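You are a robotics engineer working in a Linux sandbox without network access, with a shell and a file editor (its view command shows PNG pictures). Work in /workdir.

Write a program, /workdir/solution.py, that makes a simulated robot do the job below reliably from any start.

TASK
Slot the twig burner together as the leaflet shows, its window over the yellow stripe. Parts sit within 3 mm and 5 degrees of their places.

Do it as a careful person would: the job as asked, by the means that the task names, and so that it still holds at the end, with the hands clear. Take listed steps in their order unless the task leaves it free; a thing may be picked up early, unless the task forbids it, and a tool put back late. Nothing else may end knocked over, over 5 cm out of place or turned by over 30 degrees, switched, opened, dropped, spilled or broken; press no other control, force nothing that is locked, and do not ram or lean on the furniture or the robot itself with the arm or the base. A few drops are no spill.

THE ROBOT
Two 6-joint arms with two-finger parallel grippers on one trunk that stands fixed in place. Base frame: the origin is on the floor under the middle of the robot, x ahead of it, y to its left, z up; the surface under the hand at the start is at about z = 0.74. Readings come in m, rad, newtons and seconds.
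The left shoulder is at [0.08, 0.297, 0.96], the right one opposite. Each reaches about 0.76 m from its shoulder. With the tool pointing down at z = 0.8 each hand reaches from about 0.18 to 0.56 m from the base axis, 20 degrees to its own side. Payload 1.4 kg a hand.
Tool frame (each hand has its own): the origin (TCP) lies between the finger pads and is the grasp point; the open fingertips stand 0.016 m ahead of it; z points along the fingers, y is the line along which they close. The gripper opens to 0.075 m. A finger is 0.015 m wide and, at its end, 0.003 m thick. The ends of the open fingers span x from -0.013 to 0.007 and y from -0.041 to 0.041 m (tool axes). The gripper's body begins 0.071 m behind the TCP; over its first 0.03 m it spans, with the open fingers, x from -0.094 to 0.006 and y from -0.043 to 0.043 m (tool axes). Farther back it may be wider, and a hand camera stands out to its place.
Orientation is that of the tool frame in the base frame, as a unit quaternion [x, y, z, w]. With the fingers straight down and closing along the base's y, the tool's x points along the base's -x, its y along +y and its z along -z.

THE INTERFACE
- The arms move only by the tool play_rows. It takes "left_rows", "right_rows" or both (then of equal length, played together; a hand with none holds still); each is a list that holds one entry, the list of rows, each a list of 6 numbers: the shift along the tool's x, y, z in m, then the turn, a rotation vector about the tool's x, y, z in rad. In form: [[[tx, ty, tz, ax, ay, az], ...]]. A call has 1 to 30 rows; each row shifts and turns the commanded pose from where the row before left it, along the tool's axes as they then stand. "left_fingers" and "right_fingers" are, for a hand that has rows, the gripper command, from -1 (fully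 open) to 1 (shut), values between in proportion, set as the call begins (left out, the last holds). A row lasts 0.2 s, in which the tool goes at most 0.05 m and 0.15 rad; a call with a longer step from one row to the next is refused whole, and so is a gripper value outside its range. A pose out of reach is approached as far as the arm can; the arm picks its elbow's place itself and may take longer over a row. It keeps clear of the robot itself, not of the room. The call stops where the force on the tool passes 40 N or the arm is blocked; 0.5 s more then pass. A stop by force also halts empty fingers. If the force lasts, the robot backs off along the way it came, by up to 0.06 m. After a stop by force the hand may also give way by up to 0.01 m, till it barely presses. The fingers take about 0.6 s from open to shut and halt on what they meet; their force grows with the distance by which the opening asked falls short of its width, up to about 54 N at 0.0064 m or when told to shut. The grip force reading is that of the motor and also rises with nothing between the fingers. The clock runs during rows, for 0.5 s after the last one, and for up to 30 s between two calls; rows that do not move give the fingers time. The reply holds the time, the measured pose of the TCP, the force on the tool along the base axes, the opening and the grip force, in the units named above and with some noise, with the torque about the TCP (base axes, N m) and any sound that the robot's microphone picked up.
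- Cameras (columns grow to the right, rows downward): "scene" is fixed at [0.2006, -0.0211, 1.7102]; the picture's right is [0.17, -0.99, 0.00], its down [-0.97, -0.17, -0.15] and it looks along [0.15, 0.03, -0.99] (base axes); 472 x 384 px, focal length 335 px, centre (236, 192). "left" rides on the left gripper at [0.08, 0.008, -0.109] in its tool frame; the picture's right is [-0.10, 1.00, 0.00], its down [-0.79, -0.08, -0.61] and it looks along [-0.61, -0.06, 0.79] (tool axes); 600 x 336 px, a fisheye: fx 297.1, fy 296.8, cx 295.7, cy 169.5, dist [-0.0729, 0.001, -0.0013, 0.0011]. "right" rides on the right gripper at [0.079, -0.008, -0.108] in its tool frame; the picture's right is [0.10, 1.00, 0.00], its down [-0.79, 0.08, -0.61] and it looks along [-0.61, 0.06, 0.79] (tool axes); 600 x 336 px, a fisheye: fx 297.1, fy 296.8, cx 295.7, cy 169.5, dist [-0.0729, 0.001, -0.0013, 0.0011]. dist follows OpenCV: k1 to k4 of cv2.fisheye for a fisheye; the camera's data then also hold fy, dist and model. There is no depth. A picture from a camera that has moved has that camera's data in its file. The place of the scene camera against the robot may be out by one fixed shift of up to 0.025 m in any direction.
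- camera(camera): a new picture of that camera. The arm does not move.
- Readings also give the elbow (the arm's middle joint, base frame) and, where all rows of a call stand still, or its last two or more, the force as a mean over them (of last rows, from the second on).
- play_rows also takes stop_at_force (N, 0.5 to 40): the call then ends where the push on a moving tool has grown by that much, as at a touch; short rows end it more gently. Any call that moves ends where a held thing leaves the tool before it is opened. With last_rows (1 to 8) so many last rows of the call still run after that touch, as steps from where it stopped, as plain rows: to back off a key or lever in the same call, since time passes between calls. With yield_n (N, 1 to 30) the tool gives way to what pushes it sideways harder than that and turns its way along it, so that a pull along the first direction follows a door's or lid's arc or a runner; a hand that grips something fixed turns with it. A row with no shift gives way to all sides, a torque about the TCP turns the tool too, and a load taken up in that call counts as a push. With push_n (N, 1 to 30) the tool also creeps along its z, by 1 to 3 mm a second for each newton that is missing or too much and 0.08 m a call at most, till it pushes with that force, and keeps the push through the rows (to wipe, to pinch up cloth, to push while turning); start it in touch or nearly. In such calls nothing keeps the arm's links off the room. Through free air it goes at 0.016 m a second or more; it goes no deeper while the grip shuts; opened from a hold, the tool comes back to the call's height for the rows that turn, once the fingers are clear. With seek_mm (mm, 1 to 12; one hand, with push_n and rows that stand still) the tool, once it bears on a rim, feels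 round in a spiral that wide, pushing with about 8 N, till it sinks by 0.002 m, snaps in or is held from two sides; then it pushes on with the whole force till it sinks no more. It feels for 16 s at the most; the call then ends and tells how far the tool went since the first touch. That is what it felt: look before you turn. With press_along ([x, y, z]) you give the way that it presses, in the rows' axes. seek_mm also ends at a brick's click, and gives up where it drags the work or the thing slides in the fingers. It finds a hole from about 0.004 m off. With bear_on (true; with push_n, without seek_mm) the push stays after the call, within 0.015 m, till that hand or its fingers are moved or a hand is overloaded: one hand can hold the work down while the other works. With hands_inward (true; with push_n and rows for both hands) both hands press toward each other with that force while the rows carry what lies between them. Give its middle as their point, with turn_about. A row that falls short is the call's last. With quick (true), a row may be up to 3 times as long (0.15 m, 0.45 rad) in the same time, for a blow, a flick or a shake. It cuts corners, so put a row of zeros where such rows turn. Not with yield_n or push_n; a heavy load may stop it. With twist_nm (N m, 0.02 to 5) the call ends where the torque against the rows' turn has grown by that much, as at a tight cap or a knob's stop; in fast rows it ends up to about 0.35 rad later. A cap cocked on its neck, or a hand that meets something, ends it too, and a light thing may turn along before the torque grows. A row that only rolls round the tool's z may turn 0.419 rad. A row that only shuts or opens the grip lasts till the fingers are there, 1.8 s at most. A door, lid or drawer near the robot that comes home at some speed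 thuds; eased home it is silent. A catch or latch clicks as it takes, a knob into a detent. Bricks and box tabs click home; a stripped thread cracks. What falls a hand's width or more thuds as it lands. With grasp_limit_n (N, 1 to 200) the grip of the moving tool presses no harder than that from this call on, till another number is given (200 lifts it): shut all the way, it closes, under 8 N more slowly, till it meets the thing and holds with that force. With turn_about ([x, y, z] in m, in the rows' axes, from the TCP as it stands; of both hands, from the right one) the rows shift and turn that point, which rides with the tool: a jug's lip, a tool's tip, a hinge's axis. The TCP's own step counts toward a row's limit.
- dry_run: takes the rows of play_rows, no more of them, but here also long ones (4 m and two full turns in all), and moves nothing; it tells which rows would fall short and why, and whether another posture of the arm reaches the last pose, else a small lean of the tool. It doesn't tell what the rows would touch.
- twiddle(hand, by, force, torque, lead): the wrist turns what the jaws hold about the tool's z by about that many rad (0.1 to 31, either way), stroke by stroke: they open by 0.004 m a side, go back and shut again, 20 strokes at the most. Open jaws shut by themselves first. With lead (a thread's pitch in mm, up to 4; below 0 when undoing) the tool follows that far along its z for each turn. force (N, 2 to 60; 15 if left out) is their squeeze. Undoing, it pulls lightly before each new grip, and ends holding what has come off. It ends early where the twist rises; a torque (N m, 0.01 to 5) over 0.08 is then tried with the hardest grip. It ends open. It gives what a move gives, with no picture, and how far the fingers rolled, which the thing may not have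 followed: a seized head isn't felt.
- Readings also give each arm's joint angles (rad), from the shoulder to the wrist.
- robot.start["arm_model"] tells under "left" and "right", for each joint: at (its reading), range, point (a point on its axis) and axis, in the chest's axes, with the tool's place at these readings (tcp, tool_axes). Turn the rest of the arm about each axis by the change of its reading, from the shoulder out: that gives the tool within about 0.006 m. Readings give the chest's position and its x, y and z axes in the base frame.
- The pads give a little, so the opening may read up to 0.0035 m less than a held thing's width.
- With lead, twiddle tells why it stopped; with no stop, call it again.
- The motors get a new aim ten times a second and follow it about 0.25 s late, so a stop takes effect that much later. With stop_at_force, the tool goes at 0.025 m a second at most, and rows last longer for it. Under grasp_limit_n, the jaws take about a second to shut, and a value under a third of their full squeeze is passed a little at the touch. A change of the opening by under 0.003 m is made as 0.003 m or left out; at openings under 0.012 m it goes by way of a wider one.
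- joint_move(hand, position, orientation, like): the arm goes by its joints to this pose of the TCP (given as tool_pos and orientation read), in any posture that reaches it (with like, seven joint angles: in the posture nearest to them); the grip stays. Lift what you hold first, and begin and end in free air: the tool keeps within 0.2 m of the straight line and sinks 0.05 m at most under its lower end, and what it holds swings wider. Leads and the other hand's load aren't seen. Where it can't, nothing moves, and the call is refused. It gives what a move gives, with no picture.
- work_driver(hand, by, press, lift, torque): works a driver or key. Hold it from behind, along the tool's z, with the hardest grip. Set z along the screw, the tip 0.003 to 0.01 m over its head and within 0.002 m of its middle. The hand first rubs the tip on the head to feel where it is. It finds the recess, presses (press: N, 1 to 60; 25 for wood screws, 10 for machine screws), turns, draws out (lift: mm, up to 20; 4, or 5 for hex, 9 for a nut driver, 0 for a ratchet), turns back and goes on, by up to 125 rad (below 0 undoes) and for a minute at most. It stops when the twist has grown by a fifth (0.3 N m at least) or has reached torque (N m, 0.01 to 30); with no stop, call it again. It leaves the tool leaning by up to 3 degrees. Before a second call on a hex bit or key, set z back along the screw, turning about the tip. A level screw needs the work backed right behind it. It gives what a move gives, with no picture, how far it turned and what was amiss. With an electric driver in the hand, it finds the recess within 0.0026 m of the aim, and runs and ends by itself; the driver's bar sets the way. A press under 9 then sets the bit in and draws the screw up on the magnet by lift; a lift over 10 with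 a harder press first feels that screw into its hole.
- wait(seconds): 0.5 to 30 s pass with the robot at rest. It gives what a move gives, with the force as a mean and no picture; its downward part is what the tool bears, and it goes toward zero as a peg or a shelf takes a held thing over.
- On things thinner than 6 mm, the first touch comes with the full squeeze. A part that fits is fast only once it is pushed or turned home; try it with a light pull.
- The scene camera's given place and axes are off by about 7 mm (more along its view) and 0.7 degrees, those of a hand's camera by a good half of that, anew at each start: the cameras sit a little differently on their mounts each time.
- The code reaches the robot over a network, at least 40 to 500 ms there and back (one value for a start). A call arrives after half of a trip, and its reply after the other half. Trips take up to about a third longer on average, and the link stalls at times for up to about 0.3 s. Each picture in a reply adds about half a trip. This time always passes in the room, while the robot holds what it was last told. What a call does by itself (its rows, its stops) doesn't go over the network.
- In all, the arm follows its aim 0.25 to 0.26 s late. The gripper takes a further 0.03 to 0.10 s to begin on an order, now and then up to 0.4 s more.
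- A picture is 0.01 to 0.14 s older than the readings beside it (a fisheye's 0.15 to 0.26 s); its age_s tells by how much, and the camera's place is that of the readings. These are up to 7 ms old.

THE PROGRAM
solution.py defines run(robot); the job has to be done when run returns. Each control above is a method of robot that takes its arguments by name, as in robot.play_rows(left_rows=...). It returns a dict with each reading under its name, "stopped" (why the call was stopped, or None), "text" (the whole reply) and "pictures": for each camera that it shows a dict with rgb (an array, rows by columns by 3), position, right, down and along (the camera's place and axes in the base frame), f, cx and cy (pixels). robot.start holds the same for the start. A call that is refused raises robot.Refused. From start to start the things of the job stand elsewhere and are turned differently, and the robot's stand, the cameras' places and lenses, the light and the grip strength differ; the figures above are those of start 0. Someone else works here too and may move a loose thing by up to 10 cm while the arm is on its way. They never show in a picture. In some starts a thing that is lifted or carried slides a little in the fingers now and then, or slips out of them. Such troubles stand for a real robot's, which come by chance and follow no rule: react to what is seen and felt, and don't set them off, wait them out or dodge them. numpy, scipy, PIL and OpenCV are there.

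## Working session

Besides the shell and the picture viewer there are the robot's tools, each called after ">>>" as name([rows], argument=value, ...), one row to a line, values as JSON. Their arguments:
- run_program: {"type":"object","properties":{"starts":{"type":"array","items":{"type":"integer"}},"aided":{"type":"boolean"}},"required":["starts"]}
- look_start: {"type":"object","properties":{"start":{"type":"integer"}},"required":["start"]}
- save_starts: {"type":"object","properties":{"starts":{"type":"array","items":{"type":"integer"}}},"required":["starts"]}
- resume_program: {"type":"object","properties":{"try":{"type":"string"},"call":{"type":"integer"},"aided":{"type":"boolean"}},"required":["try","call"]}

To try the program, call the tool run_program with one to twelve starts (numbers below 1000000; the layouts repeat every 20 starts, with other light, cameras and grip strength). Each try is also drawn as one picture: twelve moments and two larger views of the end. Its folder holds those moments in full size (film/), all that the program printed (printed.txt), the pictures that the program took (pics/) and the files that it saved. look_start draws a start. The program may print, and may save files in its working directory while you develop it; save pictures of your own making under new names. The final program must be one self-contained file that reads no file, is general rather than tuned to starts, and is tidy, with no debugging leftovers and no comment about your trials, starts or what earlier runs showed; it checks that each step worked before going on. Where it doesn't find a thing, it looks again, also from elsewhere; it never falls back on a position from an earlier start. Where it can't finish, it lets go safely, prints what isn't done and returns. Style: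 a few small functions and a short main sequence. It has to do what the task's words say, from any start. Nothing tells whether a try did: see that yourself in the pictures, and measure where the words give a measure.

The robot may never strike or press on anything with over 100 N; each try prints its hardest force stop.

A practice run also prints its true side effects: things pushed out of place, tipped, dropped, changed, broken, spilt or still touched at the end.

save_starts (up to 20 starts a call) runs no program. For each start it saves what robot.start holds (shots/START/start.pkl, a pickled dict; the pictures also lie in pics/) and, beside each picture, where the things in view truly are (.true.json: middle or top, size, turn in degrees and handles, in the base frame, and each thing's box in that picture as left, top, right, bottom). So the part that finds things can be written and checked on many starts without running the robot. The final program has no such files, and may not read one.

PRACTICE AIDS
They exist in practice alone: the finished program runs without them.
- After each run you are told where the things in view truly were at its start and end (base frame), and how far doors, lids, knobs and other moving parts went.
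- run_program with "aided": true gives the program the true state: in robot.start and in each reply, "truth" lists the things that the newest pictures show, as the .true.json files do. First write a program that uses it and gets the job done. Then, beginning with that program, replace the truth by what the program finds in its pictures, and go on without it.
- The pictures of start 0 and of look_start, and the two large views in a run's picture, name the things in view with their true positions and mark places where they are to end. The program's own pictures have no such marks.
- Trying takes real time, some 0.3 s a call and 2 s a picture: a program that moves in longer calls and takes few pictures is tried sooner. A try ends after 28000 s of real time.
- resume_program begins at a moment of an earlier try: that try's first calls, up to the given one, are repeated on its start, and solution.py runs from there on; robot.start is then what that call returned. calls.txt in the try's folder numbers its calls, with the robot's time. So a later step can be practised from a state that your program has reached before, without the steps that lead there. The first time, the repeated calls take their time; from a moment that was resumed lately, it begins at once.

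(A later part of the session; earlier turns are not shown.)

```bash
cd /workdir && cat src/30_belief.py src/35_part.py src/40_arm.py
```

```text
# ---------------------------------------------------------------- what is known, and how well

def doubt(shift, turn):
    """Six standard deviations from one or three in mm and one or three in degrees."""
    return np.r_[np.broadcast_to(shift, 3) * MM, np.broadcast_to(turn, 3) * DEG]


class Belief:
    """A Kalman filter over the errors of the arms and of the bodies' poses."""

    def __init__(self):
        self.cover = np.zeros((0, 0))
        self.members = []

    def enrol(self, member, doubts):
        first = len(self.cover)
        self.cover = block_diag(self.cover, np.diag(np.square(doubts)))
        self.members.append(member)
        return np.arange(first, len(self.cover))

    def slopes(self, cells=(), values=None):
        """How six numbers change with each of the errors."""
        result = np.zeros((6, len(self.cover)))
        result[:, list(cells)] = np.eye(6, len(cells)) if values is None else values
        return result

    def spread(self, slopes):
        return slopes @ self.cover @ slopes.T

    def rewrite(self, cells, slopes, fresh):
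        """Makes the errors in these cells a linear function of all errors, plus a fresh covariance."""
        self.cover[cells] = slopes @ self.cover
        self.cover[:, cells] = self.cover @ slopes.T
        self.cover[np.ix_(cells, cells)] += fresh

    def learn(self, expect, seen, firm):
        """Takes in a pose seen with the information `firm`; `expect` gives the believed pose and its slopes."""
        total = np.zeros(len(self.cover))
        for _ in range(3):
            place, slopes = expect()
            gain = self.cover @ slopes.T @ np.linalg.solve(np.eye(6) + firm @ self.spread(slopes), firm)
            change = gain @ (slopes @ total - step_of(inverse(seen) @ place)) - total
            total += change
            for member in self.members:
                member.correct(change[member.cells])
        self.cover -= gain @ slopes @ self.cover
        self.cover = (self.cover + self.cover.T) / 2


class Body:
    """A rigid thing on the table or in a hand. Its frame lies under its middle, x along its length."""

    def __init__(self, belief, name, shape, wooden=False, stripe=None):
        self.belief, self.name, self.shape, self.wooden, self.stripe = belief, name, shape, wooden, stripe
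        self.holder, self.place = None, None
        self.cells = belief.enrol(self, np.zeros(6))

    def correct(self, step):
        if self.place is not None:
            self.place = stepped(self.place, step)

    @property
    def pose(self):
        return self.holder.tool @ self.place if self.holder else self.place

    @property
    def box(self):
        return self.pose @ pose(self.shape.middle), self.shape.half

    def slopes(self):
        own = self.belief.slopes(self.cells, adjoint(self.pose))
        return own + self.holder.slopes() if self.holder else own

    def put(self, place, doubts, on=None):
        """Believes it to be at this place in the base frame, or in the frame of the body that it stands on."""
        self.holder, self.place = None, place if on is None else on.pose @ place
        slopes = self.belief.slopes() if on is None else adjoint(inverse(self.place)) @ on.slopes()
        self.belief.rewrite(self.cells, slopes, np.diag(doubts ** 2))

    def slack(self, doubts):
        """The covariance of shifts and turns along its own axes or, if it is held, along those of the tool."""
        lever = adjoint(inverse(self.place) if self.holder else np.eye(4)) * doubts
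        return lever @ lever.T

    def loosen(self, doubts):
        self.belief.cover[np.ix_(self.cells, self.cells)] += self.slack(doubts)

    def hand_to(self, arm, place, doubts):
        """From now on it moves with this arm, at this place in the tool's frame."""
        self.holder, self.place, arm.held, arm.grasp = arm, place, self, arm.opening
        self.belief.rewrite(self.cells, self.belief.slopes(), self.slack(doubts))

    def leave_hand(self):
        now, slopes = self.pose, self.slopes()
        self.holder.held, self.holder, self.place = None, None, now
        self.belief.rewrite(self.cells, adjoint(inverse(now)) @ slopes, 0)


Berth = namedtuple('Berth', 'base place entry')  # a place in the frame of a body, and the way from its rim down to it


class Part(Body):
    """A part of the burner. It waits in its `slot`, if it has one, and belongs on its `seat`; `berth` is the one
    of the two where it now stands, `home` is where it can be put back, and `failed` lists postures that did not work."""

    def __init__(self, belief, name, shape, seat, hold, spans, weight, corner=(0, 0), shifts=(0,), leans=(0,)):
        """In mm: `hold` is how far the fingertips reach below its top, `spans` its width between them at each
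        yaw of the hand and `corner` the point that goes in first."""
        super().__init__(belief, name, shape)
        self.seat, self.hold, self.spans, self.weight = seat, hold * MM, spans, weight
        self.corner, self.shifts, self.leans = np.r_[corner, 0] * MM, shifts, leans
        self.height, self.slot, self.home, self.berth, self.failed = 2 * shape.half[2], None, None, None, []

    @property
    def done(self):
        return self.berth is self.seat

    def grip(self, yaw, pitch, shift):
        """The tool's pose in the part's frame."""
        tips = (max(7.3 * np.sin(pitch * DEG), -14 * np.sin(pitch * DEG)) + 14 * np.cos(pitch * DEG)) * MM
        level = self.height - self.hold + tips
        return pose(turn=yaw * DEG * Z) @ pointing(((shift - 4 * np.sin(pitch * DEG)) * MM, 0, level), 0, pitch)

    def leaning(self, lean):
        """A turn about the part's length, between the fingers."""
        pivot = (self.height - self.hold / 2) * Z
        return pose(pivot, lean * DEG * X) @ pose(-pivot)

    def balls(self):
        """Balls that fill the part, in the frame that its place is given in."""
        radius = np.clip(self.shape.half.min() * 1.3, 10 * MM, 14 * MM)
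        inner = np.maximum(self.shape.half - radius * 0.6, 0)
        spots = np.stack(np.meshgrid(*[np.linspace(-h, h, int(h / 0.013) + 1 + (h > 0)) for h in inner]), -1).reshape(-1, 3)
        return np.c_[carry(self.place, spots + self.shape.middle), np.full(len(spots), radius)]


def make_parts(belief, foot):
    """The parts in the leaflet's order."""
    def make(name, shape, seat, *args, **more):
        x, y, z, yaw, entry = seat
        return Part(belief, name, shape, Berth(foot, pose(np.array([x, y, z]) * MM, yaw * DEG * Z), entry * MM), *args, **more)

    liner, side = Shape(block(-41, 41, -6.5, 6.5, 0, 114)), sheet(SIDE_PLATE)
    return [make('fire grate', grate_shape(), (0, 0, 4, 0, 8), 13, [52], 2, (41, 26), (0, 15, -15), (0, 11, -11)),
            make('left liner', liner, (0, 36.2, 4, 0, 8), 24, [13], 2, (41, 6.5)),
            make('right liner', liner, (0, -36.2, 4, 0, 8), 24, [13], 2, (41, 6.5)),
            make('right side plate', side, (0, -48, 5, 0, 7), 7, [3], 3.2, (23, 1.5)),
            make('left side plate', side, (0, 48, 5, 0, 7), 7, [3], 3.2, (23, 1.5)),
            make('plain plate', sheet(END_PLATE), (48, 0, 12, 90, 110), 16, [3], 3),
            make('window plate', sheet(END_PLATE, [WINDOW]), (-48, 0, 12, 90, 110), 16, [3], 3),
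            make('flue top', flue_shape(), (0, 0, 122, 0, 7), 12, [55.4, 67.8], 3),
            make('lower pot bar', sheet(LOWER_BAR), (0, 0, 129, 0, 13), 14, [3], 0.7, shifts=(0, 20, 35, -20, -35)),
            make('upper pot bar', sheet(UPPER_BAR), (0, 0, 129, 90, 33), 14, [3], 0.7, shifts=(20, 35, -30, -40))]


def make_combs(belief, parts):
    """The combs, each with the y of the slot in which a part stands."""
    combs = []
    for name, size, gap, slots in (('liner comb', (90, 100, 24), 14.5, {1: 26, 2: -26}),
                                   ('plate comb', (130, 135, 32), 4.5, {3: 54, 4: 18, 5: -18, 6: -54}),
                                   ('bar comb', (70, 75, 18), 4.5, {8: 20, 9: -20})):
        combs.append(Body(belief, name, comb_shape(*size, slots.values(), gap), wooden=True))
        for index, y in slots.items():
            parts[index].berth = parts[index].slot = Berth(combs[-1], pose((0, y * MM, 6 * MM)), (size[2] - 6) * MM)
    return combs


# ---------------------------------------------------------------- arms

JOINTS = [0, 1, 3, 4, 5, 6]
HAND_BALLS = np.array([(x, y, -80, 24) for x in (-75, -45, -12) for y in (-40, 0, 40)]
                      + [(-44, 0, -122, 38), (82, 0, -112, 22), (50, 0, -118, 12), (20, 0, -118, 12)]) * MM
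FINGER_BALLS = np.array([(3, 1, 9, 7), (-1, 2, -4, 10), (-4, 5, -22, 13), (-24, 4, -24, 13),
                         (-8, 11, -46, 17), (-40, 9, -46, 17), (-70, 9, -56, 17)]) * MM


class Chain:
    """The joints of an arm. Its methods take many postures or poses at a time."""

    def __init__(self, start, side):
        model = start['arm_model'][side]
        chest = pose(start['chest position'], np.array(start['chest axes']).T)
        self.at, self.limits = np.array(model['at'])[JOINTS], np.array(model['range'])[JOINTS]
        self.points = carry(chest, np.array(model['point'])[JOINTS])
        self.axes = unit(np.array(model['axis'])[JOINTS] @ chest[:3, :3].T)
        self.tool = chest @ pose(model['tcp'], Rotation.from_matrix(np.array(model['tool_axes']).T).as_matrix())
        self.crossed = np.cross(self.axes[:, None], -np.eye(3))

    def forward(self, angles):
        """The tool's pose, and a point on each joint's axis with its direction."""
        turn = (angles - self.at)[..., None, None]
        joints = np.zeros(angles.shape + (4, 4)) + np.eye(4)
        joints[..., :3, :3] += np.sin(turn) * self.crossed + (1 - np.cos(turn)) * (self.crossed @ self.crossed)
        joints[..., :3, 3] = self.points - np.einsum('...jab,jb->...ja', joints[..., :3, :3], self.points)
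        for j in range(1, 6):
            joints[..., j, :, :] = joints[..., j - 1, :, :] @ joints[..., j, :, :]
        points, axes = (np.einsum('...jab,jb->...ja', joints[..., :3, :3], v) for v in (self.points, self.axes))
        return joints[..., 5, :, :] @ self.tool, points + joints[..., :3, 3], axes

    def solve(self, goals, near=None, bent=0):
        """The joint angles for these poses, less `bent`, and how far each posture stays from the ends of the range."""
        goals = np.asarray(goals)
        if near is None:
            ahead = goals[..., :3, 3] - self.points[0]
            heading = np.arctan2(ahead[..., 1], ahead[..., 0])
            facing = np.arctan2(-goals[..., 0, 1], goals[..., 1, 1])
            roll = (heading - facing + np.pi) % (2 * np.pi) - np.pi
            near = np.stack([heading, roll], -1) @ np.eye(6)[[0, 5]] * self.axes[0, 2] + (0, 0.5, 1.5, 0.8, 1.57, 0)
        angles = np.zeros(goals.shape[:-2] + (6,)) + near
        for _ in range(20):
            tool, points, axes = self.forward(angles)
            turn = Rotation.from_matrix(goals[..., :3, :3] @ np.swapaxes(tool[..., :3, :3], -1, -2)).as_rotvec()
            miss = np.concatenate([goals[..., :3, 3] - tool[..., :3, 3], turn], -1)
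            if np.abs(miss).max() < 1e-6:
                break
            rates = np.concatenate([np.cross(axes, tool[..., None, :3, 3] - points), axes], -1)
            step = np.linalg.solve(rates @ np.swapaxes(rates, -1, -2) + 1e-5 * np.eye(6), rates @ miss[..., None])[..., 0]
            angles += step / np.maximum(1, np.abs(step).max(-1, keepdims=True) / 0.4)
        stretch = np.linalg.norm(points[..., 3, :] - points[..., 1, :], axis=-1)
        full = np.linalg.norm(np.diff(self.points[1:4], axis=0), axis=1).sum()
        hand = np.einsum('...ab,nb->...na', tool[..., :3, :], [(0.085, 0, -0.115, 1), (-0.08, 0, -0.08, 1), (0, 0, 0, 1)])
        upper = np.linspace(points[..., 1, :] - 0.04 * Z, points[..., 2, :], 6)
        folded = np.linalg.norm(upper[..., None, :] - hand, axis=-1).min((0, -1))
        angles = angles - bent
        room = np.minimum(angles - self.limits[:, 0], self.limits[:, 1] - angles).min(-1)
        room = np.minimum(room, 10 * np.minimum(full - stretch, folded - 0.09))
        return angles, np.where(np.abs(miss).max(-1) < 1e-4, room, -1)


class Arm:
    """An arm with its camera. `read` is the tool's pose as the motors tell it, `tool` as it is believed to be."""

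    ERRORS = np.r_[np.full(6, 0.02),                    # joint offsets
                   0, 0.003, 0.004, 0.015, 0.02, 0.01,  # sag for each N m of weight
                   np.full(6, 0.001),                   # backlash
                   np.full(6, 0.0012),                  # what changes with each move
                   doubt(3, 0.3),                       # the shoulder's place
                   doubt((3, 3, 5), 0.3)]               # the camera's place

    def __init__(self, robot, belief, side):
        self.robot, self.belief, self.side, self.sign = robot, belief, side, 1 if side == 'left' else -1
        self.chain = Chain(robot.start, side)
        self.cells = belief.enrol(self, self.ERRORS)
        self.errors = np.zeros(len(self.cells))
        self.errors[12] = 0.002
        self.angles, self.lash, self.held, self.grasp = self.chain.at, np.zeros(6), None, 0
        self.take(robot.start)
        self.aim = self.read
        self.mount = inverse(self.read) @ Picture(robot.start['pictures'][side]).given

    def correct(self, change):
        self.errors += change
        self.refresh()

    def bends(self, angles):
        """How the joints' true angles differ from these readings with each of the errors."""
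        tool, points, axes = self.chain.forward(angles)
        centres = np.vstack([(points[1:3] + points[2:4]) / 2, points[4:], carry(tool, (-0.044, 0, -0.08)), tool[:3, 3]])
        weights = np.r_[15, 10, 5, 4, 7, self.held.weight if self.held else 0]
        torque = [axes[j] @ np.cross(centres - points[j], -Z)[max(j - 1, 0):].T @ weights[max(j - 1, 0):] for j in range(6)]
        return np.hstack([np.eye(6), np.diag(torque), np.diag(self.lash), np.eye(6)])

    def refresh(self):
        shoulder = pose(self.chain.points[0])
        self.base = stepped(shoulder, self.errors[24:30]) @ inverse(shoulder)
        bent, points, axes = self.chain.forward(self.angles + self.bend @ self.errors[:24])
        self.tool = self.base @ bent @ inverse(self.chain.forward(self.angles)[0]) @ self.read
        self.rates = np.hstack([np.c_[np.cross(points, axes), axes].T @ self.bend, adjoint(shoulder)])

    def slopes(self):
        return self.belief.slopes(self.cells[:30], self.rates)

    def camera(self):
        """The camera's believed pose and its slopes."""
        place = stepped(self.tool @ self.mount, self.errors[30:])
        return place, self.slopes() + self.belief.slopes(self.cells[30:], adjoint(place))

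    def take(self, reply):
        self.reply = reply
        self.opening = reply[self.side + '_width']
        self.shape = hand_shape(self.opening / MM)
        turn = Rotation.from_quat(reply[self.side + '_orientation']).as_matrix()
        self.arrive(pose(reply[self.side + '_tool_pos'], turn), np.array(reply[self.side + '_joint angles'])[JOINTS])

    def arrive(self, read, near):
        """Notes a new reading; the farther the joints went, the less of their last error holds."""
        angles = self.chain.solve(read, near)[0]
        went, self.angles, self.read = angles - self.angles, angles, read
        self.lash = np.clip(self.lash - went / 0.0022, -1, 1)
        kept = np.exp(-np.abs(went) / 0.01 - np.abs(went).max() / 0.03)
        passing, offsets = self.cells[18:24], self.cells[:6]
        self.errors[18:24] *= kept
        self.belief.rewrite(passing, self.belief.slopes(passing, np.diag(kept)), np.diag((1 - kept ** 2) * self.ERRORS[18:24] ** 2))
        self.belief.cover[offsets, offsets] += np.abs(went) * 0.0015 ** 2
        self.bend = self.bends(angles)
        self.refresh()

    def posture(self, goal):
        """The readings of the joints at which the tool truly is at this pose."""
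        angles = self.chain.solve(inverse(self.base) @ goal)[0]
        return angles - self.bends(angles) @ self.errors[:24]

    def postures(self, goals):
        """The same for many poses, more roughly, with the room that the joints have left."""
        return self.chain.solve(inverse(self.base) @ goals, bent=self.bend @ self.errors[:24])

    def play(self, aims, rest=1, opening=None, **options):
        """Plays one row to each of these poses and tells whether they all ran."""
        aims, lag = [self.aim] + list(aims), self.aim @ inverse(self.read)
        rows = [step_of(inverse(a) @ b).tolist() for a, b in zip(aims, aims[1:])] + [[0.] * 6] * rest
        if opening is not None:
            options[self.side + '_fingers'] = float(np.clip(1 - opening / 0.0375, -1, 1))
        for first in range(0, len(rows), 30):
            self.take(self.robot.play_rows(**{self.side + '_rows': [rows[first:first + 30]]}, **options))
            stopped, short = self.reply['stopped'], 'out of reach' in self.reply['text']
            self.aim = self.read if stopped else lag @ self.read if short else aims[-1]
            if self.held and self.opening < self.grasp - 1.5 * MM:
                raise Slip
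            if stopped or short:
                return False
        return True

    def sweep(self, aims, pace, turn=0.08, **options):
        """Takes the aim straight to each of these poses in turn."""
        way = [self.aim]
        for aim in aims:
            step = step_of(inverse(way[-1]) @ aim)
            way += between(way[-1], aim, int(max(np.linalg.norm(step[:3]) / pace, np.linalg.norm(step[3:]) / turn)) + 1)
        return self.play(way[1:], **options)

    def travel(self, postures, pace=0.035, **options):
        """Goes through these postures by the joints."""
        way, aims = [self.chain.solve(self.aim, self.angles)[0]] + list(postures), []
        if not self.held and np.abs(way[0] - self.angles).max() > 0.05:
            way[0], self.aim = self.angles, self.read
        for a, b in zip(way, way[1:]):
            tools = self.chain.forward(np.linspace(a, b, 9))[0]
            steps = np.array([step_of(step) for step in inverse(tools[:-1]) @ tools[1:]])
            need = max(np.linalg.norm(steps[:, :3], axis=1).max() / pace, np.linalg.norm(steps[:, 3:], axis=1).max() / 0.13)
            aims += list(self.chain.forward(np.linspace(a, b, int(8 * need) + 2)[1:])[0])
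        return self.play(aims, **options)

    def glide(self, goal, pace=0.015, **options):
        """Goes straight toward this pose, by as much as it now lacks."""
        angles = self.chain.solve(self.aim @ inverse(self.tool) @ goal, self.angles)[0]
        return self.sweep([self.chain.forward(np.clip(angles, *(self.chain.limits + (0.01, -0.01)).T))[0]], pace, **options)

    def settle(self, goal, within=1.2 * MM, tries=4):
        """Corrects what the soft joints leave over."""
        for _ in range(tries):
            miss = step_of(inverse(self.tool) @ goal)
            if np.linalg.norm(miss * (1, 1, 1, 0.08, 0.08, 0.08)) < within:
                break
            self.glide(goal)

    def grip(self, opening, **options):
        self.play([], rest=4, opening=opening, **options)

    def balls(self, angles, opening, truly=True):
        """Balls (x, y, z, radius) round the arm, the hand, its fingers and its load, in many postures:
        where they truly are, or where the robot takes them to be."""
        tool, points, _ = self.chain.forward(angles + truly * self.bend @ self.errors[:24])
        finger = FINGER_BALLS + (0, opening / 2, 0, 0)
        hand = np.vstack([HAND_BALLS, finger, finger * (1, -1, 1, 1)] + ([self.held.balls()] if self.held and truly else []))
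        links = [points[..., j, :] * (1 - t) + points[..., j + 1, :] * t for j in (1, 2) for t in np.arange(1, 6) / 5]
        links = np.stack(links[2:] + [points[..., 4, :]], -2)
        centres = np.concatenate([links, hand[:, :3] @ np.swapaxes(tool[..., :3, :3], -1, -2) + tool[..., None, :3, 3]], -2)
        radii = np.r_[np.full(links.shape[-2], 0.046), hand[:, 3]]
        centres = carry(self.base, centres) if truly else centres
        return np.concatenate([centres, np.broadcast_to(radii[:, None], centres.shape[:-1] + (1,))], -1)
```

```bash
cd /workdir && cat src/50_bench.py src/55_search.py
```

```text
# ---------------------------------------------------------------- looking

SIGHT_FLOOR = np.diag(doubt(0.08, 0.04) ** 2)
SLIDE = doubt((1, 0.03, 1), (0.03, 0.85, 0.03))  # the ways in which a part can slide between the pads

Match = namedtuple('Match', 'place firm quality count')


class Deck:
    """The robot's deck, as a thing that may hide what lies beyond and below its front edge."""

    @staticmethod
    def hides(eye, points):
        ahead, _, up = np.array([0.175, 0, 0.866]) - eye
        return (ahead > 0) & ((points - eye) @ (up, 0, -ahead) > 0)


class Overhead(Body):
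    """The fixed camera."""
    side = 'scene'

    def camera(self):
        return self.pose, self.slopes()


def relative(eye, body):
    """The believed pose of a body, or of a tool, in a camera's frame, and its slopes."""
    camera, slopes = eye.camera()
    place = body.tool if body is eye else body.pose
    return inverse(camera) @ place, adjoint(inverse(place)) @ (body.slopes() - slopes)


class Bench:
    """The robot and the things before it."""

    def __init__(self, robot):
        self.robot, self.belief, self.rng = robot, Belief(), np.random.default_rng(1)
        self.arms = [Arm(robot, self.belief, side) for side in ('left', 'right')]
        self.foot = Body(self.belief, 'foot plate', foot_shape(), stripe=STRIPE)
        self.parts = make_parts(self.belief, self.foot)
        self.combs = make_combs(self.belief, self.parts)
        self.leaflet = Body(self.belief, 'leaflet', Shape(block(0, 100, -240, 240, 0, 297), piece=200))
        self.overhead = Overhead(self.belief, 'scene camera', None)
        self.overhead.put(Picture(robot.start['pictures']['scene']).given, doubt(17, 0.7))
        self.wary, self.surveyed = True, False
        self.lenses = {arm: Picture(robot.start['pictures'][arm.side]) for arm in self.arms}

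    @property
    def bodies(self):
        return [body for body in [self.foot, self.leaflet] + self.combs + self.parts if body.place is not None]

    def other(self, arm):
        return self.arms[1 - self.arms.index(arm)]

    def covers(self, camera, but):
        """The shapes that may hide something, with their poses in the camera's frame."""
        back = inverse(camera)
        return ([(body.shape, back @ body.pose) for body in self.bodies if body not in but]
                + [(arm.shape, back @ arm.tool) for arm in self.arms if arm not in but])

    def riders(self, base):
        return [part for part in self.parts if part.berth and part.berth.base is base]

    def whole(self, base):
        """The shape of a thing together with the parts that stand in it."""
        return Shape(base.shape.faces + [[carry(part.berth.place, loop * MM) / MM for loop in face]
                                         for part in self.riders(base) for face in part.shape.faces])

    def rack(self, base):
        """Believes the parts that stand in a comb or on the foot plate to be at their places in it."""
        for part in self.riders(base):
            part.put(part.berth.place, doubt((2 if base.wooden else 0.5, 0.4, 0.3), (0.8, 0.2, 0.3)), base)

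    def jog(self, thing, shift):
        """Allows for a thing having slid on the table by about so many mm."""
        thing.loosen(doubt((shift, shift, 0), (0, 0, shift * 0.7)))
        self.rack(thing)

    def snap(self, eye):
        picture = Picture(self.robot.camera(camera=eye.side)['pictures'][eye.side])
        if eye in self.arms:
            eye.arrive(picture.given @ inverse(eye.mount), eye.angles)
        return picture

    def chart(self, picture, eye, but=()):
        cube = np.vstack([np.eye(3), -np.eye(3)])
        covers = [carry(body.pose, body.shape.a) for body in self.bodies if body not in but]
        covers += [ball[:3] + ball[3] * cube for arm in self.arms if arm is not eye for ball in arm.balls(arm.angles, arm.opening)]
        return Chart(picture, eye.camera()[0], covers)

    def search(self, picture, eye, body, moved=True):
        """Looks for a thing all over a picture, and tells whether it was there."""
        camera = eye.camera()[0]
        chart = self.chart(picture, eye, [body] + self.riders(body) if moved else self.bodies)
        score, place = chart.find(body, self.whole(body))
        say('  search', eye.side, body.name, round(float(score), 2), step_of(place)[[0, 1, 5]] * (1e3, 1e3, 1 / DEG))
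        if score < 0.28:
            return False
        if moved:
            body.put(place, doubt((60, 60, 0.2), (0.1, 0.1, 20)))
        sight = unit(carry(inverse(place), camera[:3, 3]))
        firm = block_diag((np.eye(3) - np.outer(sight, sight)) / 0.006 ** 2, np.diag(Z) / (2.5 * DEG) ** 2)
        self.belief.learn(lambda: relative(eye, body), inverse(camera) @ place, firm)
        self.rack(body)
        return True

    def match(self, picture, arm, body, slack=0, whole=False):
        """Lays a body, or the arm's own fingers, on a picture: its pose in the camera's frame, the information
        in that, the share of its edge pieces that were met and the number of those that should be seen."""
        (place, slopes), camera = relative(arm, body), arm.camera()[0]
        spread = self.belief.spread(slopes) + 4 * SIGHT_FLOOR + slack
        shape = self.whole(body) if whole else body.shape
        covers = self.covers(camera, [body] + self.riders(body) * whole)
        for _ in range(4):
            edges = Edges(picture, shape, place, covers + [(shape, place)])
            if len(edges.index) < 12:
                return Match(place, None, 0, 0)
            edges.match(spread, self.rng)
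            place = stepped(place, edges.step)
            spread = inverse(edges.firm / 60 + inverse(spread))
            if np.abs(edges.slope @ edges.step).max() < 1.5:
                break
        hidden = Deck.hides(camera[:3, 3], carry(camera @ place, shape.point[edges.index]))
        met = edges.met[~hidden | (edges.size[:, 0] > 0.03)]
        firm = np.linalg.solve(np.eye(6) + edges.firm @ SIGHT_FLOOR * (400 if whole else 1), edges.firm)
        return Match(place, firm, met.sum() / max(len(met), 1), len(met))

    def sight(self, picture, arm, body):
        """Learns from a picture where a body is, and whether a held one has slid in the fingers.
        Tells whether it was there, or None if too little of it can be seen."""
        if self.riders(body) and self.belief.spread(relative(arm, body)[1])[0, 0] > (2.5 * MM) ** 2:
            self.accept(self.match(picture, arm, body, whole=True), arm, body)
        match = self.match(picture, arm, body)
        if body is not arm and body.holder:
            slid = self.match(picture, arm, body, body.slack(6 * SLIDE))
            if slid.count > 25 and slid.quality > max(match.quality + 0.1, 0.6):
                body.loosen(6 * SLIDE)
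                match = slid
        return self.accept(match, arm, body)

    def accept(self, match, arm, body):
        if match.count < 12 or match.quality < 0.5:
            return False if match.count > 30 else None
        self.belief.learn(lambda: relative(arm, body), match.place, match.firm)
        return True

    def look(self, arm, *bodies):
        """Takes a picture and sights the foot plate and these bodies; tells for each whether it was there."""
        picture = self.snap(arm)
        return {body: self.sight(picture, arm, body) for body in dict.fromkeys((self.foot,) + bodies)}

    def blur(self, arm, tool, bodies, focus):
        """How unsure the bodies' poses round a point would stay after a picture from this pose of the tool."""
        camera = tool @ inverse(arm.tool) @ arm.camera()[0]
        covers = self.covers(camera, [arm]) + [(arm.shape, inverse(camera) @ tool), (Deck, inverse(camera))]
        total = 0
        for body in bodies:
            slope = Edges(self.lenses[arm], body.shape, inverse(camera) @ body.pose, covers).slope
            lever = adjoint(pose(-carry(inverse(body.pose), focus)))
            left = lever @ inverse(slope.T @ slope / 2 + np.diag(doubt(3, 3) ** -2)) @ lever.T
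            total += np.diag(left) @ (1, 1, 0.5, 0.002, 0.002, 0.003)
        return np.sqrt(total)


# ---------------------------------------------------------------- searching the table

CELL = 2.5 * MM
MAP = np.stack(np.meshgrid(np.arange(0.12, 0.82, CELL), np.arange(-0.52, 0.52, CELL), [TABLE], indexing='ij'), -1)[:, :, 0]


class Chart:
    """A picture laid out as maps of level planes over the table, leaving out what known shapes cover."""

    def __init__(self, picture, camera, covers):
        self.picture, self.back, self.levels = picture, inverse(camera), {}
        self.free = np.ones(picture.rgb.shape[:2], np.float32)
        for points in covers:
            points = carry(self.back, points)
            if np.any(points[:, 2] > 0.02):
                outline = cv2.convexHull(np.int32(picture.project(points[points[:, 2] > 0.02])))
                cv2.fillConvexPoly(self.free, outline, 0)

    def level(self, height):
        """The tones at this height, where they count, and the direction of their edges as a doubled angle."""
        if height not in self.levels:
            points = carry(self.back, MAP + height * Z)
            pixels = self.picture.project(points)
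            tones = self.picture.read(self.picture.tones, pixels)
            shown = self.picture.read(self.free, pixels) * self.picture.shows(pixels) * (points[..., 2] > 0)
            bright = cv2.GaussianBlur(tones[..., :1], (0, 0), 1.5)[..., None] + 6
            down, along = np.gradient(cv2.GaussianBlur(tones, (0, 0), 0.5), axis=(0, 1))
            slope = (down + 1j * along) / bright
            grain = (slope ** 2).sum(2) / ((np.abs(slope) ** 2).sum(2) + 0.06 ** 2) * shown
            self.levels[height] = tones, shown, cv2.GaussianBlur(np.dstack([grain.real, grain.imag]), (0, 0), 0.7)
        return self.levels[height]

    def find(self, body, shape):
        """How well a body of this shape fits at best, and its pose on the table there."""
        points, reaches = upper_edges(shape)
        heights, half = np.round(points[:, 2] / 0.008) * 0.008, body.shape.half / MM
        tones, shown, _ = self.level(0.016)
        yellow = np.clip(tones[..., 1] / (tones[..., 0] + 3) * 2.5 - 0.3, 0, 1) * shown
        best = (-1, None)
        for yaw in np.arange(-180, 180, 5) if body.stripe else np.arange(-90, 90, 5):
            turn = np.exp(1j * yaw * DEG)
            warm = np.minimum(averaged(yellow, (-half[0], half[0], -half[1], half[1]), turn), 0.3)
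            score = 0.3 * averaged(yellow, body.stripe, turn) - 0.25 if body.stripe else warm - 0.3 if body.wooden else -warm
            normals = -(reaches * turn) ** 2 / np.abs(reaches) / np.abs(reaches).sum()
            for height in set(heights):
                here, grain = heights == height, self.level(height)[2]
                spots = points[here] @ (1, 1j, 0) * turn
                score += gathered(grain[..., 0], spots, normals[here].real) + gathered(grain[..., 1], spots, normals[here].imag)
            if score.max() > best[0]:
                best = score.max(), pose(MAP.reshape(-1, 3)[score.argmax()], yaw * DEG * Z)
        return best

    def leaflet(self):
        """The middle of the leaflet's lower edge, where white begins, with y along that edge."""
        tones, shown, _ = self.level(0)
        pale = tones[..., 0] - np.abs(tones[..., 1])
        white = (np.clip(3 * pale / np.percentile(pale[shown > 0.5], 96) - 1.2, 0, 1) - 0.2) * shown
        patches = {(0, 12, -210, 210): 1, (0, 80, -210, 210): 1, (-12, 0, -210, 210): -1, (-80, 0, -210, 210): -2}
        yaws = np.arange(-15, 15.1, 2.5) * DEG
        scores = np.array([sum(weight * averaged(white, patch, turn) for patch, weight in patches.items())
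                           for turn in np.exp(1j * yaws)]) * (MAP[..., 0] > 0.45)
        yaw, row, column = np.unravel_index(scores.argmax(), scores.shape)
        return pose(MAP[row, column], yaws[yaw] * Z)


def upper_edges(shape):
    """Points on the edges that a shape shows from above, and the edges' directions as x + iy."""
    seen = np.maximum(shape.normal[shape.face[shape.edge], 2], shape.normal[shape.beside[shape.edge], 2]) > 0.9
    seen &= ~shape.hides(2 * Z, shape.point)
    points = [(shape.point + share * shape.reach)[seen] for share in (-2 / 3, 0, 2 / 3)]
    return np.vstack(points), np.tile(shape.reach[seen] @ (1, 1j, 0), 3)


def gathered(image, spots, weights):
    """For each cell of a map, the weighted sum of the map at these spots (x + iy) round it."""
    radius = int(np.abs(spots).max() / CELL) + 2
    cells, kernel = np.round(spots / CELL) + radius * (1 + 1j), np.zeros((2 * radius + 1,) * 2, np.float32)
    np.add.at(kernel, (cells.real.astype(int), cells.imag.astype(int)), weights)
    return cv2.filter2D(np.float32(image), -1, kernel, borderType=cv2.BORDER_CONSTANT)


def averaged(image, patch, turn):
    """For each cell of a map, its mean over a turned patch (x0, x1, y0, y1 in mm) round that cell."""
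    spots = (np.linspace(*patch[:2], 40)[:, None] + 1j * np.linspace(*patch[2:], 80)).ravel() * MM
    return gathered(image, spots * turn, 1 / len(spots))
```

```bash
cd /workdir && cat src/60_plan.py src/65_fitting.py
```

```text
# ---------------------------------------------------------------- planning

TOP = ((0.5, 0, TABLE - 0.5), (1, 1, 0.5))
TRUNK = [((-0.1, 0, 0.826), (0.262, 0.45, 0.028)), ((0, 0, 1), (0.07, 0.07, 1))]  # the deck and the mast
UNSEEN = ((0.5, 0, TABLE), (0.33, 0.5, 0.16))  # where things may stand that have not been found

Grip = namedtuple('Grip', 'arm hold lean span flip')


def box_gap(balls, boxes):
    """How far each set of balls stays from these boxes, each given by its pose and its half sizes."""
    gap = np.full(balls.shape[:-1], 1.)
    for place, half in boxes:
        out = np.abs(carry(inverse(place), balls[..., :3])) - half
        gap = np.minimum(gap, np.linalg.norm(np.maximum(out, 0), axis=-1) + np.minimum(out.max(-1), 0))
    return (gap - balls[..., 3]).min(-1)


def clearance(bench, arm, angles, opening, skip=(), keep_out=(), fingers=True):
    """How far the arm stays in each posture from the table, the things on it, the trunk and the other arm."""
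    balls, other = arm.balls(angles, opening), bench.other(arm)
    trunk = [(pose(middle), half) for middle, half in TRUNK]
    boxes = [(pose(middle), half) for middle, half in [TOP] + [UNSEEN] * bench.wary]
    boxes += [body.box for body in bench.bodies if body.holder is not arm and body not in skip]
    gaps = [box_gap(balls if fingers else balls[..., :9 + len(HAND_BALLS), :], boxes), box_gap(balls, trunk),
            box_gap(arm.balls(angles, opening, truly=False), trunk) - 0.008]
    for ball in [] if other in skip else np.vstack([other.balls(other.angles, other.opening), *keep_out]):
        gaps.append((np.linalg.norm(balls[..., :3] - ball[:3], axis=-1) - balls[..., 3]).min(-1) - ball[3] - 0.018)
    return np.min(gaps, 0)


def waypoints(bench, arm, ends):
    """Postures above and round the ends of a way and between them, with the hand tilted as at the ends or more."""
    tools = arm.chain.forward(ends)[0]
    middles = [pose((tools[0, :3, 3] + tools[1, :3, 3]) / 2, tool[:3, :3]) for tool in tools]
    anywhere = [pose(bench.rng.uniform((0.22, -0.35, 0.9), (0.5, 0.35, 1.08)), tool[:3, :3]) for tool in list(tools) * 20]
    vias = []
    for tool in list(tools) + middles:
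        back = unit((arm.chain.points[0] - tool[:3, 3]) * (1, 1, 0))
        side = np.cross(Z, back)
        for up, lean in ((0.025, 0), (0.05, 0), (0.09, 0), (0.13, 0), (0.18, 0), (0.06, 0.2), (0.1, 0.35), (0.15, 0.5)):
            for away in (0 * back, 0.05 * back, 0.11 * back, 0.07 * side, -0.07 * side):
                vias.append(pose(tool[:3, 3] + up * Z + away, lean * side) @ pose(turn=tool[:3, :3]))
    angles, room = arm.chain.solve(vias + anywhere)
    return angles[room > 0.08]


def route(bench, arm, goal, opening):
    """The postures of a short free way to this posture, or None."""
    def gaps(angles):
        return clearance(bench, arm, angles, opening)

    ends = np.array([arm.angles, goal])
    spots, tight = arm.chain.forward(ends)[0][:, :3, 3], gaps(ends)
    for margin in (0.022, 0.012):
        nodes = np.vstack([ends, waypoints(bench, arm, ends)])
        gap = np.r_[1, 1, gaps(nodes[2:])]
        nodes, gap = nodes[gap > margin], gap[gap > margin]
        length = np.linalg.norm((nodes[:, None] - nodes) * (4, 4, 3, 2, 1.5, 1), axis=2)
        cost = length + 0.3 + 10 * np.maximum(0.06 - gap, 0)
        free = set()
        for _ in range(400):
            before = dijkstra(cost, indices=0, return_predecessors=True)[1]
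            if before[1] < 0:
                break
            way = [1]
            while way[0]:
                way.insert(0, before[way[0]])
            for a, b in set(zip(way, way[1:])) - free:
                angles = np.linspace(nodes[a], nodes[b], int(length[a, b] * 8) + 5)
                gone = np.linalg.norm(arm.chain.forward(angles)[0][:, None, :3, 3] - spots, axis=2)
                if np.any(gaps(angles) < np.minimum(margin, (tight - 0.002 + 0.15 * gone).min(1))):
                    cost[a, b] = cost[b, a] = 0
                    cost[[a, b]] *= 1.03
                    break
                free.add((a, b))
            else:
                return nodes[way[1:]]


def go(bench, arm, goal, opening=None):
    """Takes the tool to this pose through free air."""
    for _ in range(3):
        way = route(bench, arm, arm.posture(goal), max(arm.opening, opening or 0))
        if way is None:
            continue
        if arm.travel(way, pace=0.025 if arm.held else 0.04, rest=2, opening=opening):
            return
        if np.linalg.norm(step_of(inverse(arm.tool) @ goal) * (1, 1, 1, 0.1, 0.1, 0.1)) < 0.02:
            return
    raise Trouble(f'the {arm.side} hand finds no free way')


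def park(bench, arm):
    goal = pointing((0.29, 0.41 * arm.sign, 1), 15 * arm.sign, 10)
    if np.linalg.norm(arm.tool[:3, 3] - goal[:3, 3]) > 0.04:
        go(bench, arm, goal)


def watch(bench, arm, bodies, focus, keep_out=()):
    """Takes the arm's camera to where it sees these bodies best round a point; tells whether it got there."""
    tools = []
    for yaw in range(-165, 181, 15):
        for pitch in range(0, 61, 12):
            for distance, tilt in ((0.16, 18), (0.2, 12), (0.2, 24), (0.25, 18), (0.25, 30), (0.32, 24), (0.36, 20)):
                spot = arm.mount[:3, 3] + distance * np.array([-np.sin(tilt * DEG), 0, np.cos(tilt * DEG)])
                tools.append(pointing(focus, yaw, pitch) @ pose(-spot))
    tools = np.array(tools)
    angles, room = arm.postures(tools)
    tools, angles = tools[room > 0.12], angles[room > 0.12]
    free = clearance(bench, arm, angles, 0.075, keep_out=keep_out) > 0.02
    tools = bench.rng.permutation(tools[free])[:70]
    for tool in sorted(tools, key=lambda tool: bench.blur(arm, tool, bodies, focus))[:8]:
        with suppress(Trouble):
            go(bench, arm, tool, 0.075)
            return True
    return False


def headroom(bench, part):
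    """How far a part has to rise to be clear of what it stands in."""
    points = carry(part.pose, part.shape.point)
    balls = np.c_[points, np.full(len(points), MM)]
    tops = [carry(body.pose, body.shape.a)[:, 2].max() for body in bench.bodies
            if body is not part and box_gap(balls, [body.box]) < 0]
    return max(tops, default=TABLE + 0.012) - points[:, 2].min() + 0.018


def strain(bench, arm, part, tools, lift):
    """A cost for holding the part at each of these tool poses and so much higher; infinite where it cannot be done."""
    angles, room = arm.postures(np.concatenate([tools, raised(tools, lift)]))
    opening = min(max(part.spans) * MM + 0.02, 0.075)
    gap = clearance(bench, arm, angles, opening, [part, bench.other(arm)], fingers=False)
    room, gap = room.reshape(2, -1).min(0), gap.reshape(2, -1).min(0)
    failures = sum(np.abs(angles[:len(tools)] - posture).max(1) < 0.15 for posture in part.failed)
    return np.where((room > 0.03) & (gap > 0.003), 6 * np.maximum(0.25 - room, 0) + 60 * np.maximum(0.02 - gap, 0) + failures, np.inf)


def best_grip(bench, part, berth):
    """The best way to take a part and set it on this berth, or None."""
    options = list(product(range(0, 360, 180 // len(part.spans)), range(-25, 61, 5), part.shifts))
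    holds = np.array([part.grip(*option) for option in options])
    base = np.array([abs(pitch - 15) / 30 + (yaw % 180) / 120 + abs(shift) / 60 for yaw, pitch, shift in options])
    best = (np.inf, None)
    for arm in bench.arms:
        picks = {lean: strain(bench, arm, part, part.pose @ part.leaning(lean) @ holds, headroom(bench, part)) + abs(lean) / 20
                 for lean in part.leans}
        seats = {flip: strain(bench, arm, part, berth.base.pose @ berth.place @ pose(turn=flip * DEG * Z) @ holds, berth.entry + 0.02)
                 for flip in (0, 180)}
        for lean, flip in product(picks, seats):
            cost = base + picks[lean] + seats[flip]
            index = cost.argmin()
            if cost[index] < best[0]:
                span = part.spans[options[index][0] % 180 // 90] * MM
                best = cost[index], Grip(arm, holds[index], lean, span, pose(turn=flip * DEG * Z))
                chosen = options[index] + (lean, round(float(picks[lean][index]), 1), round(float(seats[flip][index]), 1))
    if best[1]: say('  grip', best[1].arm.side, chosen)
    return best[1]


# ---------------------------------------------------------------- slotting in

def facing(part, berth):
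    """The pose of a berth, turned whichever way round lies nearer to the part."""
    place = berth.base.pose @ berth.place
    return place if place[:3, 0] @ part.pose[:3, 0] > 0 else place @ pose(turn=np.pi * Z)


def sits(part, berth):
    """Whether the part's lower end is believed to be down in this berth."""
    corners = np.array(list(product((-1, 1), (-1, 1), (0,)))) * part.shape.half
    miss = (carry(inverse(facing(part, berth)) @ part.pose, corners) - corners) / MM
    return np.abs(miss).max() < 3.5 and miss[:, 2].mean() < 2


class Fitting:
    """Moves a held part about a berth. Offsets are in mm and degrees, and count from where its leading corner
    is level with the rim; x and y point to the two walls that this corner is to find."""

    def __init__(self, bench, part, berth, flip):
        self.bench, self.part, self.arm, self.berth = bench, part, part.holder, berth
        self.place, self.depth, self.eyes = berth.place @ flip, berth.entry / MM, []
        self.sides = bench.parts[3:5] if berth is part.seat and part in bench.parts[5:7] else []
        self.cornered = berth is part.seat and part.corner.any()
        aside = self.place[:3, 3] * (1, 1, 0)
        outward = self.place[:3, 1] @ (aside if aside.any() else carry(inverse(berth.base.pose), self.arm.chain.points[0]))
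        self.signs = np.array([np.sign(inverse(part.place)[0, 0]), np.sign(outward) or 1, 1])
        self.corner = pose(part.corner * self.signs)

    @property
    def rim(self):
        return raised(self.berth.base.pose @ self.place, self.berth.entry) @ self.corner

    @property
    def offset(self):
        return (inverse(self.rim) @ self.part.pose @ self.corner)[:3, 3] * self.signs / MM

    def goal(self, x, y, z, roll=0, pitch=0):
        """The tool's pose for these offsets. Where the slits guide the part, they are left some play to do so."""
        step = np.r_[self.signs * (x, y, z) * MM, -roll * self.signs[1] * DEG, pitch * self.signs[0] * DEG, 0]
        if self.sides and self.eyes and self.offset[2] < -10:
            play = doubt((0, 1, 0), (0.7, 0, 0.7))
            step += np.clip(step_of(inverse(self.rim) @ self.part.pose @ self.corner) - step, -play, play)
        return stepped(self.rim, step) @ inverse(self.part.place @ self.corner)

    def post_lookout(self):
        """Brings the free hand's camera to where it sees the part go in, if there is such a place."""
        other, self.eyes = self.bench.other(self.arm), []
        tools = [self.goal(0, 0, z) for z in (-self.depth, -self.depth / 2, 35)] + [self.goal(0, 0, 0, 6, 5)]
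        swept = [self.arm.balls(self.arm.posture(tool), 0.03) for tool in tools]
        found = watch(self.bench, other, [self.part, self.berth.base] + self.sides, self.rim[:3, 3], swept)
        self.eyes = [other] * found + [self.arm]

    def line_up(self):
        """Sights the held part and its berth; tells whether the berth is still about where it was."""
        bench, base = self.bench, self.berth.base
        for shift in (0.7, 4):
            bench.jog(base, shift)
            for side in self.sides:
                side.loosen(doubt(0.3, (0.3 if bench.parts[5].done else 3, 0, 0.3)))
            seen = [bench.look(eye, base, self.part, *(self.sides or bench.riders(base)))[base] for eye in self.eyes]
            if True in seen or False not in seen:
                return True
        return False

    def hover(self, *offsets):
        """Comes down to these offsets in free air, and notes how far the aim then lies from the tool."""
        goal = self.goal(*offsets)
        self.arm.glide(raised(goal, 7 * MM))
        self.arm.settle(raised(goal, 5 * MM), 1.5 * MM, 2)
        self.arm.glide(goal, pace=3 * MM)
        self.lag = self.arm.aim @ inverse(self.arm.tool)

    def relax(self):
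        """Stops pressing."""
        self.arm.sweep([self.lag @ self.arm.tool], 8 * MM)

    def back_out(self):
        self.relax()
        for level in np.linspace(self.offset[2], 18, int(abs(self.offset[2] - 18) / 30) + 2)[1:]:
            self.arm.glide(self.goal(*self.offset[:2] * (1, not self.sides), level + 4), pace=8 * MM)

    def aim(self, x, y, z, roll=0, pitch=0, bear_x=0, bear_y=0):
        """The aim for these offsets. To bear sideways, the wrist is told to swing the corner so much farther."""
        rim, wrist = self.rim, self.arm.chain.forward(self.arm.angles)[1][4]
        swing = np.cross(rim[:3, :3] @ (self.signs * (bear_x, bear_y, 0) * MM), Z) / (wrist[2] - rim[2, 3])
        rise = max(np.cross(swing, rim[:3, 3] - wrist)[2], 0)
        return pose(wrist - rise * Z, swing) @ pose(-wrist) @ self.lag @ self.goal(x, y, z, roll, pitch)

    def push(self, *stops, pace=2.5 * MM):
        """Aims at these offsets in turn; the soft joints yield to what the part meets."""
        self.arm.sweep([self.aim(*stop) for stop in stops], pace, 0.02)
        say('    ', np.array(stops[-1]), self.offset)
        return self.offset

    def find_wall(self, tilt):
        """Draws the leading corner across the rim until it drops in and meets the wall."""
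        landed = self.push((-3, -3, -3.5, *tilt))[2]
        for bear in range(6, 31, 6) if landed < 3 else ():
            _, across, height = self.push((-3, -3, -3.5 - bear / 15, *tilt, 0, bear), pace=1.2 * MM)
            dropped = height < min(landed - 0.9, 0.3) or height < -2.5
            if across > (-1 if dropped else 5):
                return dropped
        return landed < 3

    def corner_first(self, roll=5, pitch=4):
        """Sets one corner into the pocket, draws it to the two walls and then rights the part."""
        self.arm.glide(self.goal(-3, 2, 11, roll, pitch), pace=8 * MM)
        self.hover(-3, -3, 3, roll, pitch)
        if not self.find_wall((roll, pitch)) or self.push((-3, 0, -6, roll, pitch, 0, 8), (-3, 0, -9, roll, pitch, 0, 3))[2] > -1:
            return
        bear, x = 8, -3
        for _ in range(5):
            bear, before = bear + min(2.5 - x, 7), x
            x = self.push((0, 0, -8, roll, pitch, bear, 4))[0]
            if x > -0.2 or -1.7 < x < before + 0.3:
                break
        firm = 8 if self.part.corner[1] > 0.02 else 3
        self.push((0, 0, -9, 0, pitch, bear, firm), (0, 0, -12, 0, -0.5, bear - 3, firm), (0, 0, -self.depth - 9))

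    def lower(self, x, z, y=0, pitch=0):
        """Steers down to this height, and tells whether it got there."""
        for level in np.linspace(self.offset[2], z, int(abs(self.offset[2] - z) / 14) + 2)[1:]:
            for _ in range(2):
                self.arm.glide(self.goal(x, y, level, 0, pitch), pace=4 * MM)
                say('     lower', detail(self), np.array([x, y, level, pitch]), self.offset)
                if self.offset[2] < level + 3.5:
                    break
            else:
                self.relax()
                return False
        return True

    def steer(self, *offsets):
        self.arm.settle(self.goal(*offsets), 1 * MM)
        say('     steer', detail(self), np.array(offsets), self.offset)

    def ease(self, x, z, pitch=0):
        """Lowers the part; where it jams, backs off a little and goes on."""
        for _ in range(3):
            if self.lower(x, z, 0, pitch):
                return True
            self.steer(x, 0, self.offset[2] + 8, 0, pitch)
        return False

    def straight(self):
        """Sets the part down level, and where it stays on the rim tries again a little to either side."""
        self.hover(0, 0, 4)
        for y in (0, 0.8, -0.8, 1.6, -1.6):
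            self.steer(0, y, 2.5)
            if self.lower(0, -5.5, y):
                return self.lower(0, -self.depth - 3)

    def face(self, side):
        """Makes the slit for this side plate the leading corner; returns the offset at which that plate meets it."""
        spots = carry(inverse(self.berth.base.pose @ self.place) @ side.pose, np.array([(-48, 0, 62), (48, 0, 62)]) * MM)
        along = spots[np.abs(spots[:, 1]).argmin(), 0]
        self.signs[0] = np.sign(along)
        self.corner = pose(48 * MM * self.signs[0] * X)
        return abs(along) / MM - 48

    def catch(self, side, pitch):
        """Brings a slit over its side plate, which any touch may tip, and lowers it onto that plate."""
        x = self.face(side)
        for turn in range(8):
            if abs(x - self.offset[0]) > 1 or not -54 < self.offset[2] < -47:
                self.steer(x, 0, -51, 0, pitch)
            self.line_up()
            x = self.face(side)
            say('     side', np.array([x]), self.offset)
            if abs(x - self.offset[0]) < 1.2 + turn / 6 and self.lower(x, -63, pitch=pitch):
                return True
        return False

    def interlock(self, pitch=5):
        """Slides an end plate down the slits of the side plates: a little to one side, so that their mouths guide
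        its lower edge, and tilted, so that its own slits catch one plate after the other."""
        second, first = sorted(self.sides, key=self.face)
        x = max(self.face(first), 5)
        self.hover(x, 0, 5, 0, pitch)
        self.steer(x, 0, 4, 0, pitch)
        if self.ease(x, -49, pitch) and self.catch(first, pitch) and self.catch(second, -pitch) and self.ease(0, -110):
            self.lower(0, -114)

    def insert(self):
        """Tells whether the part has gone all the way down."""
        self.interlock() if self.sides else self.corner_first() if self.cornered else self.straight()
        return self.offset[2] < 3 - self.depth
```

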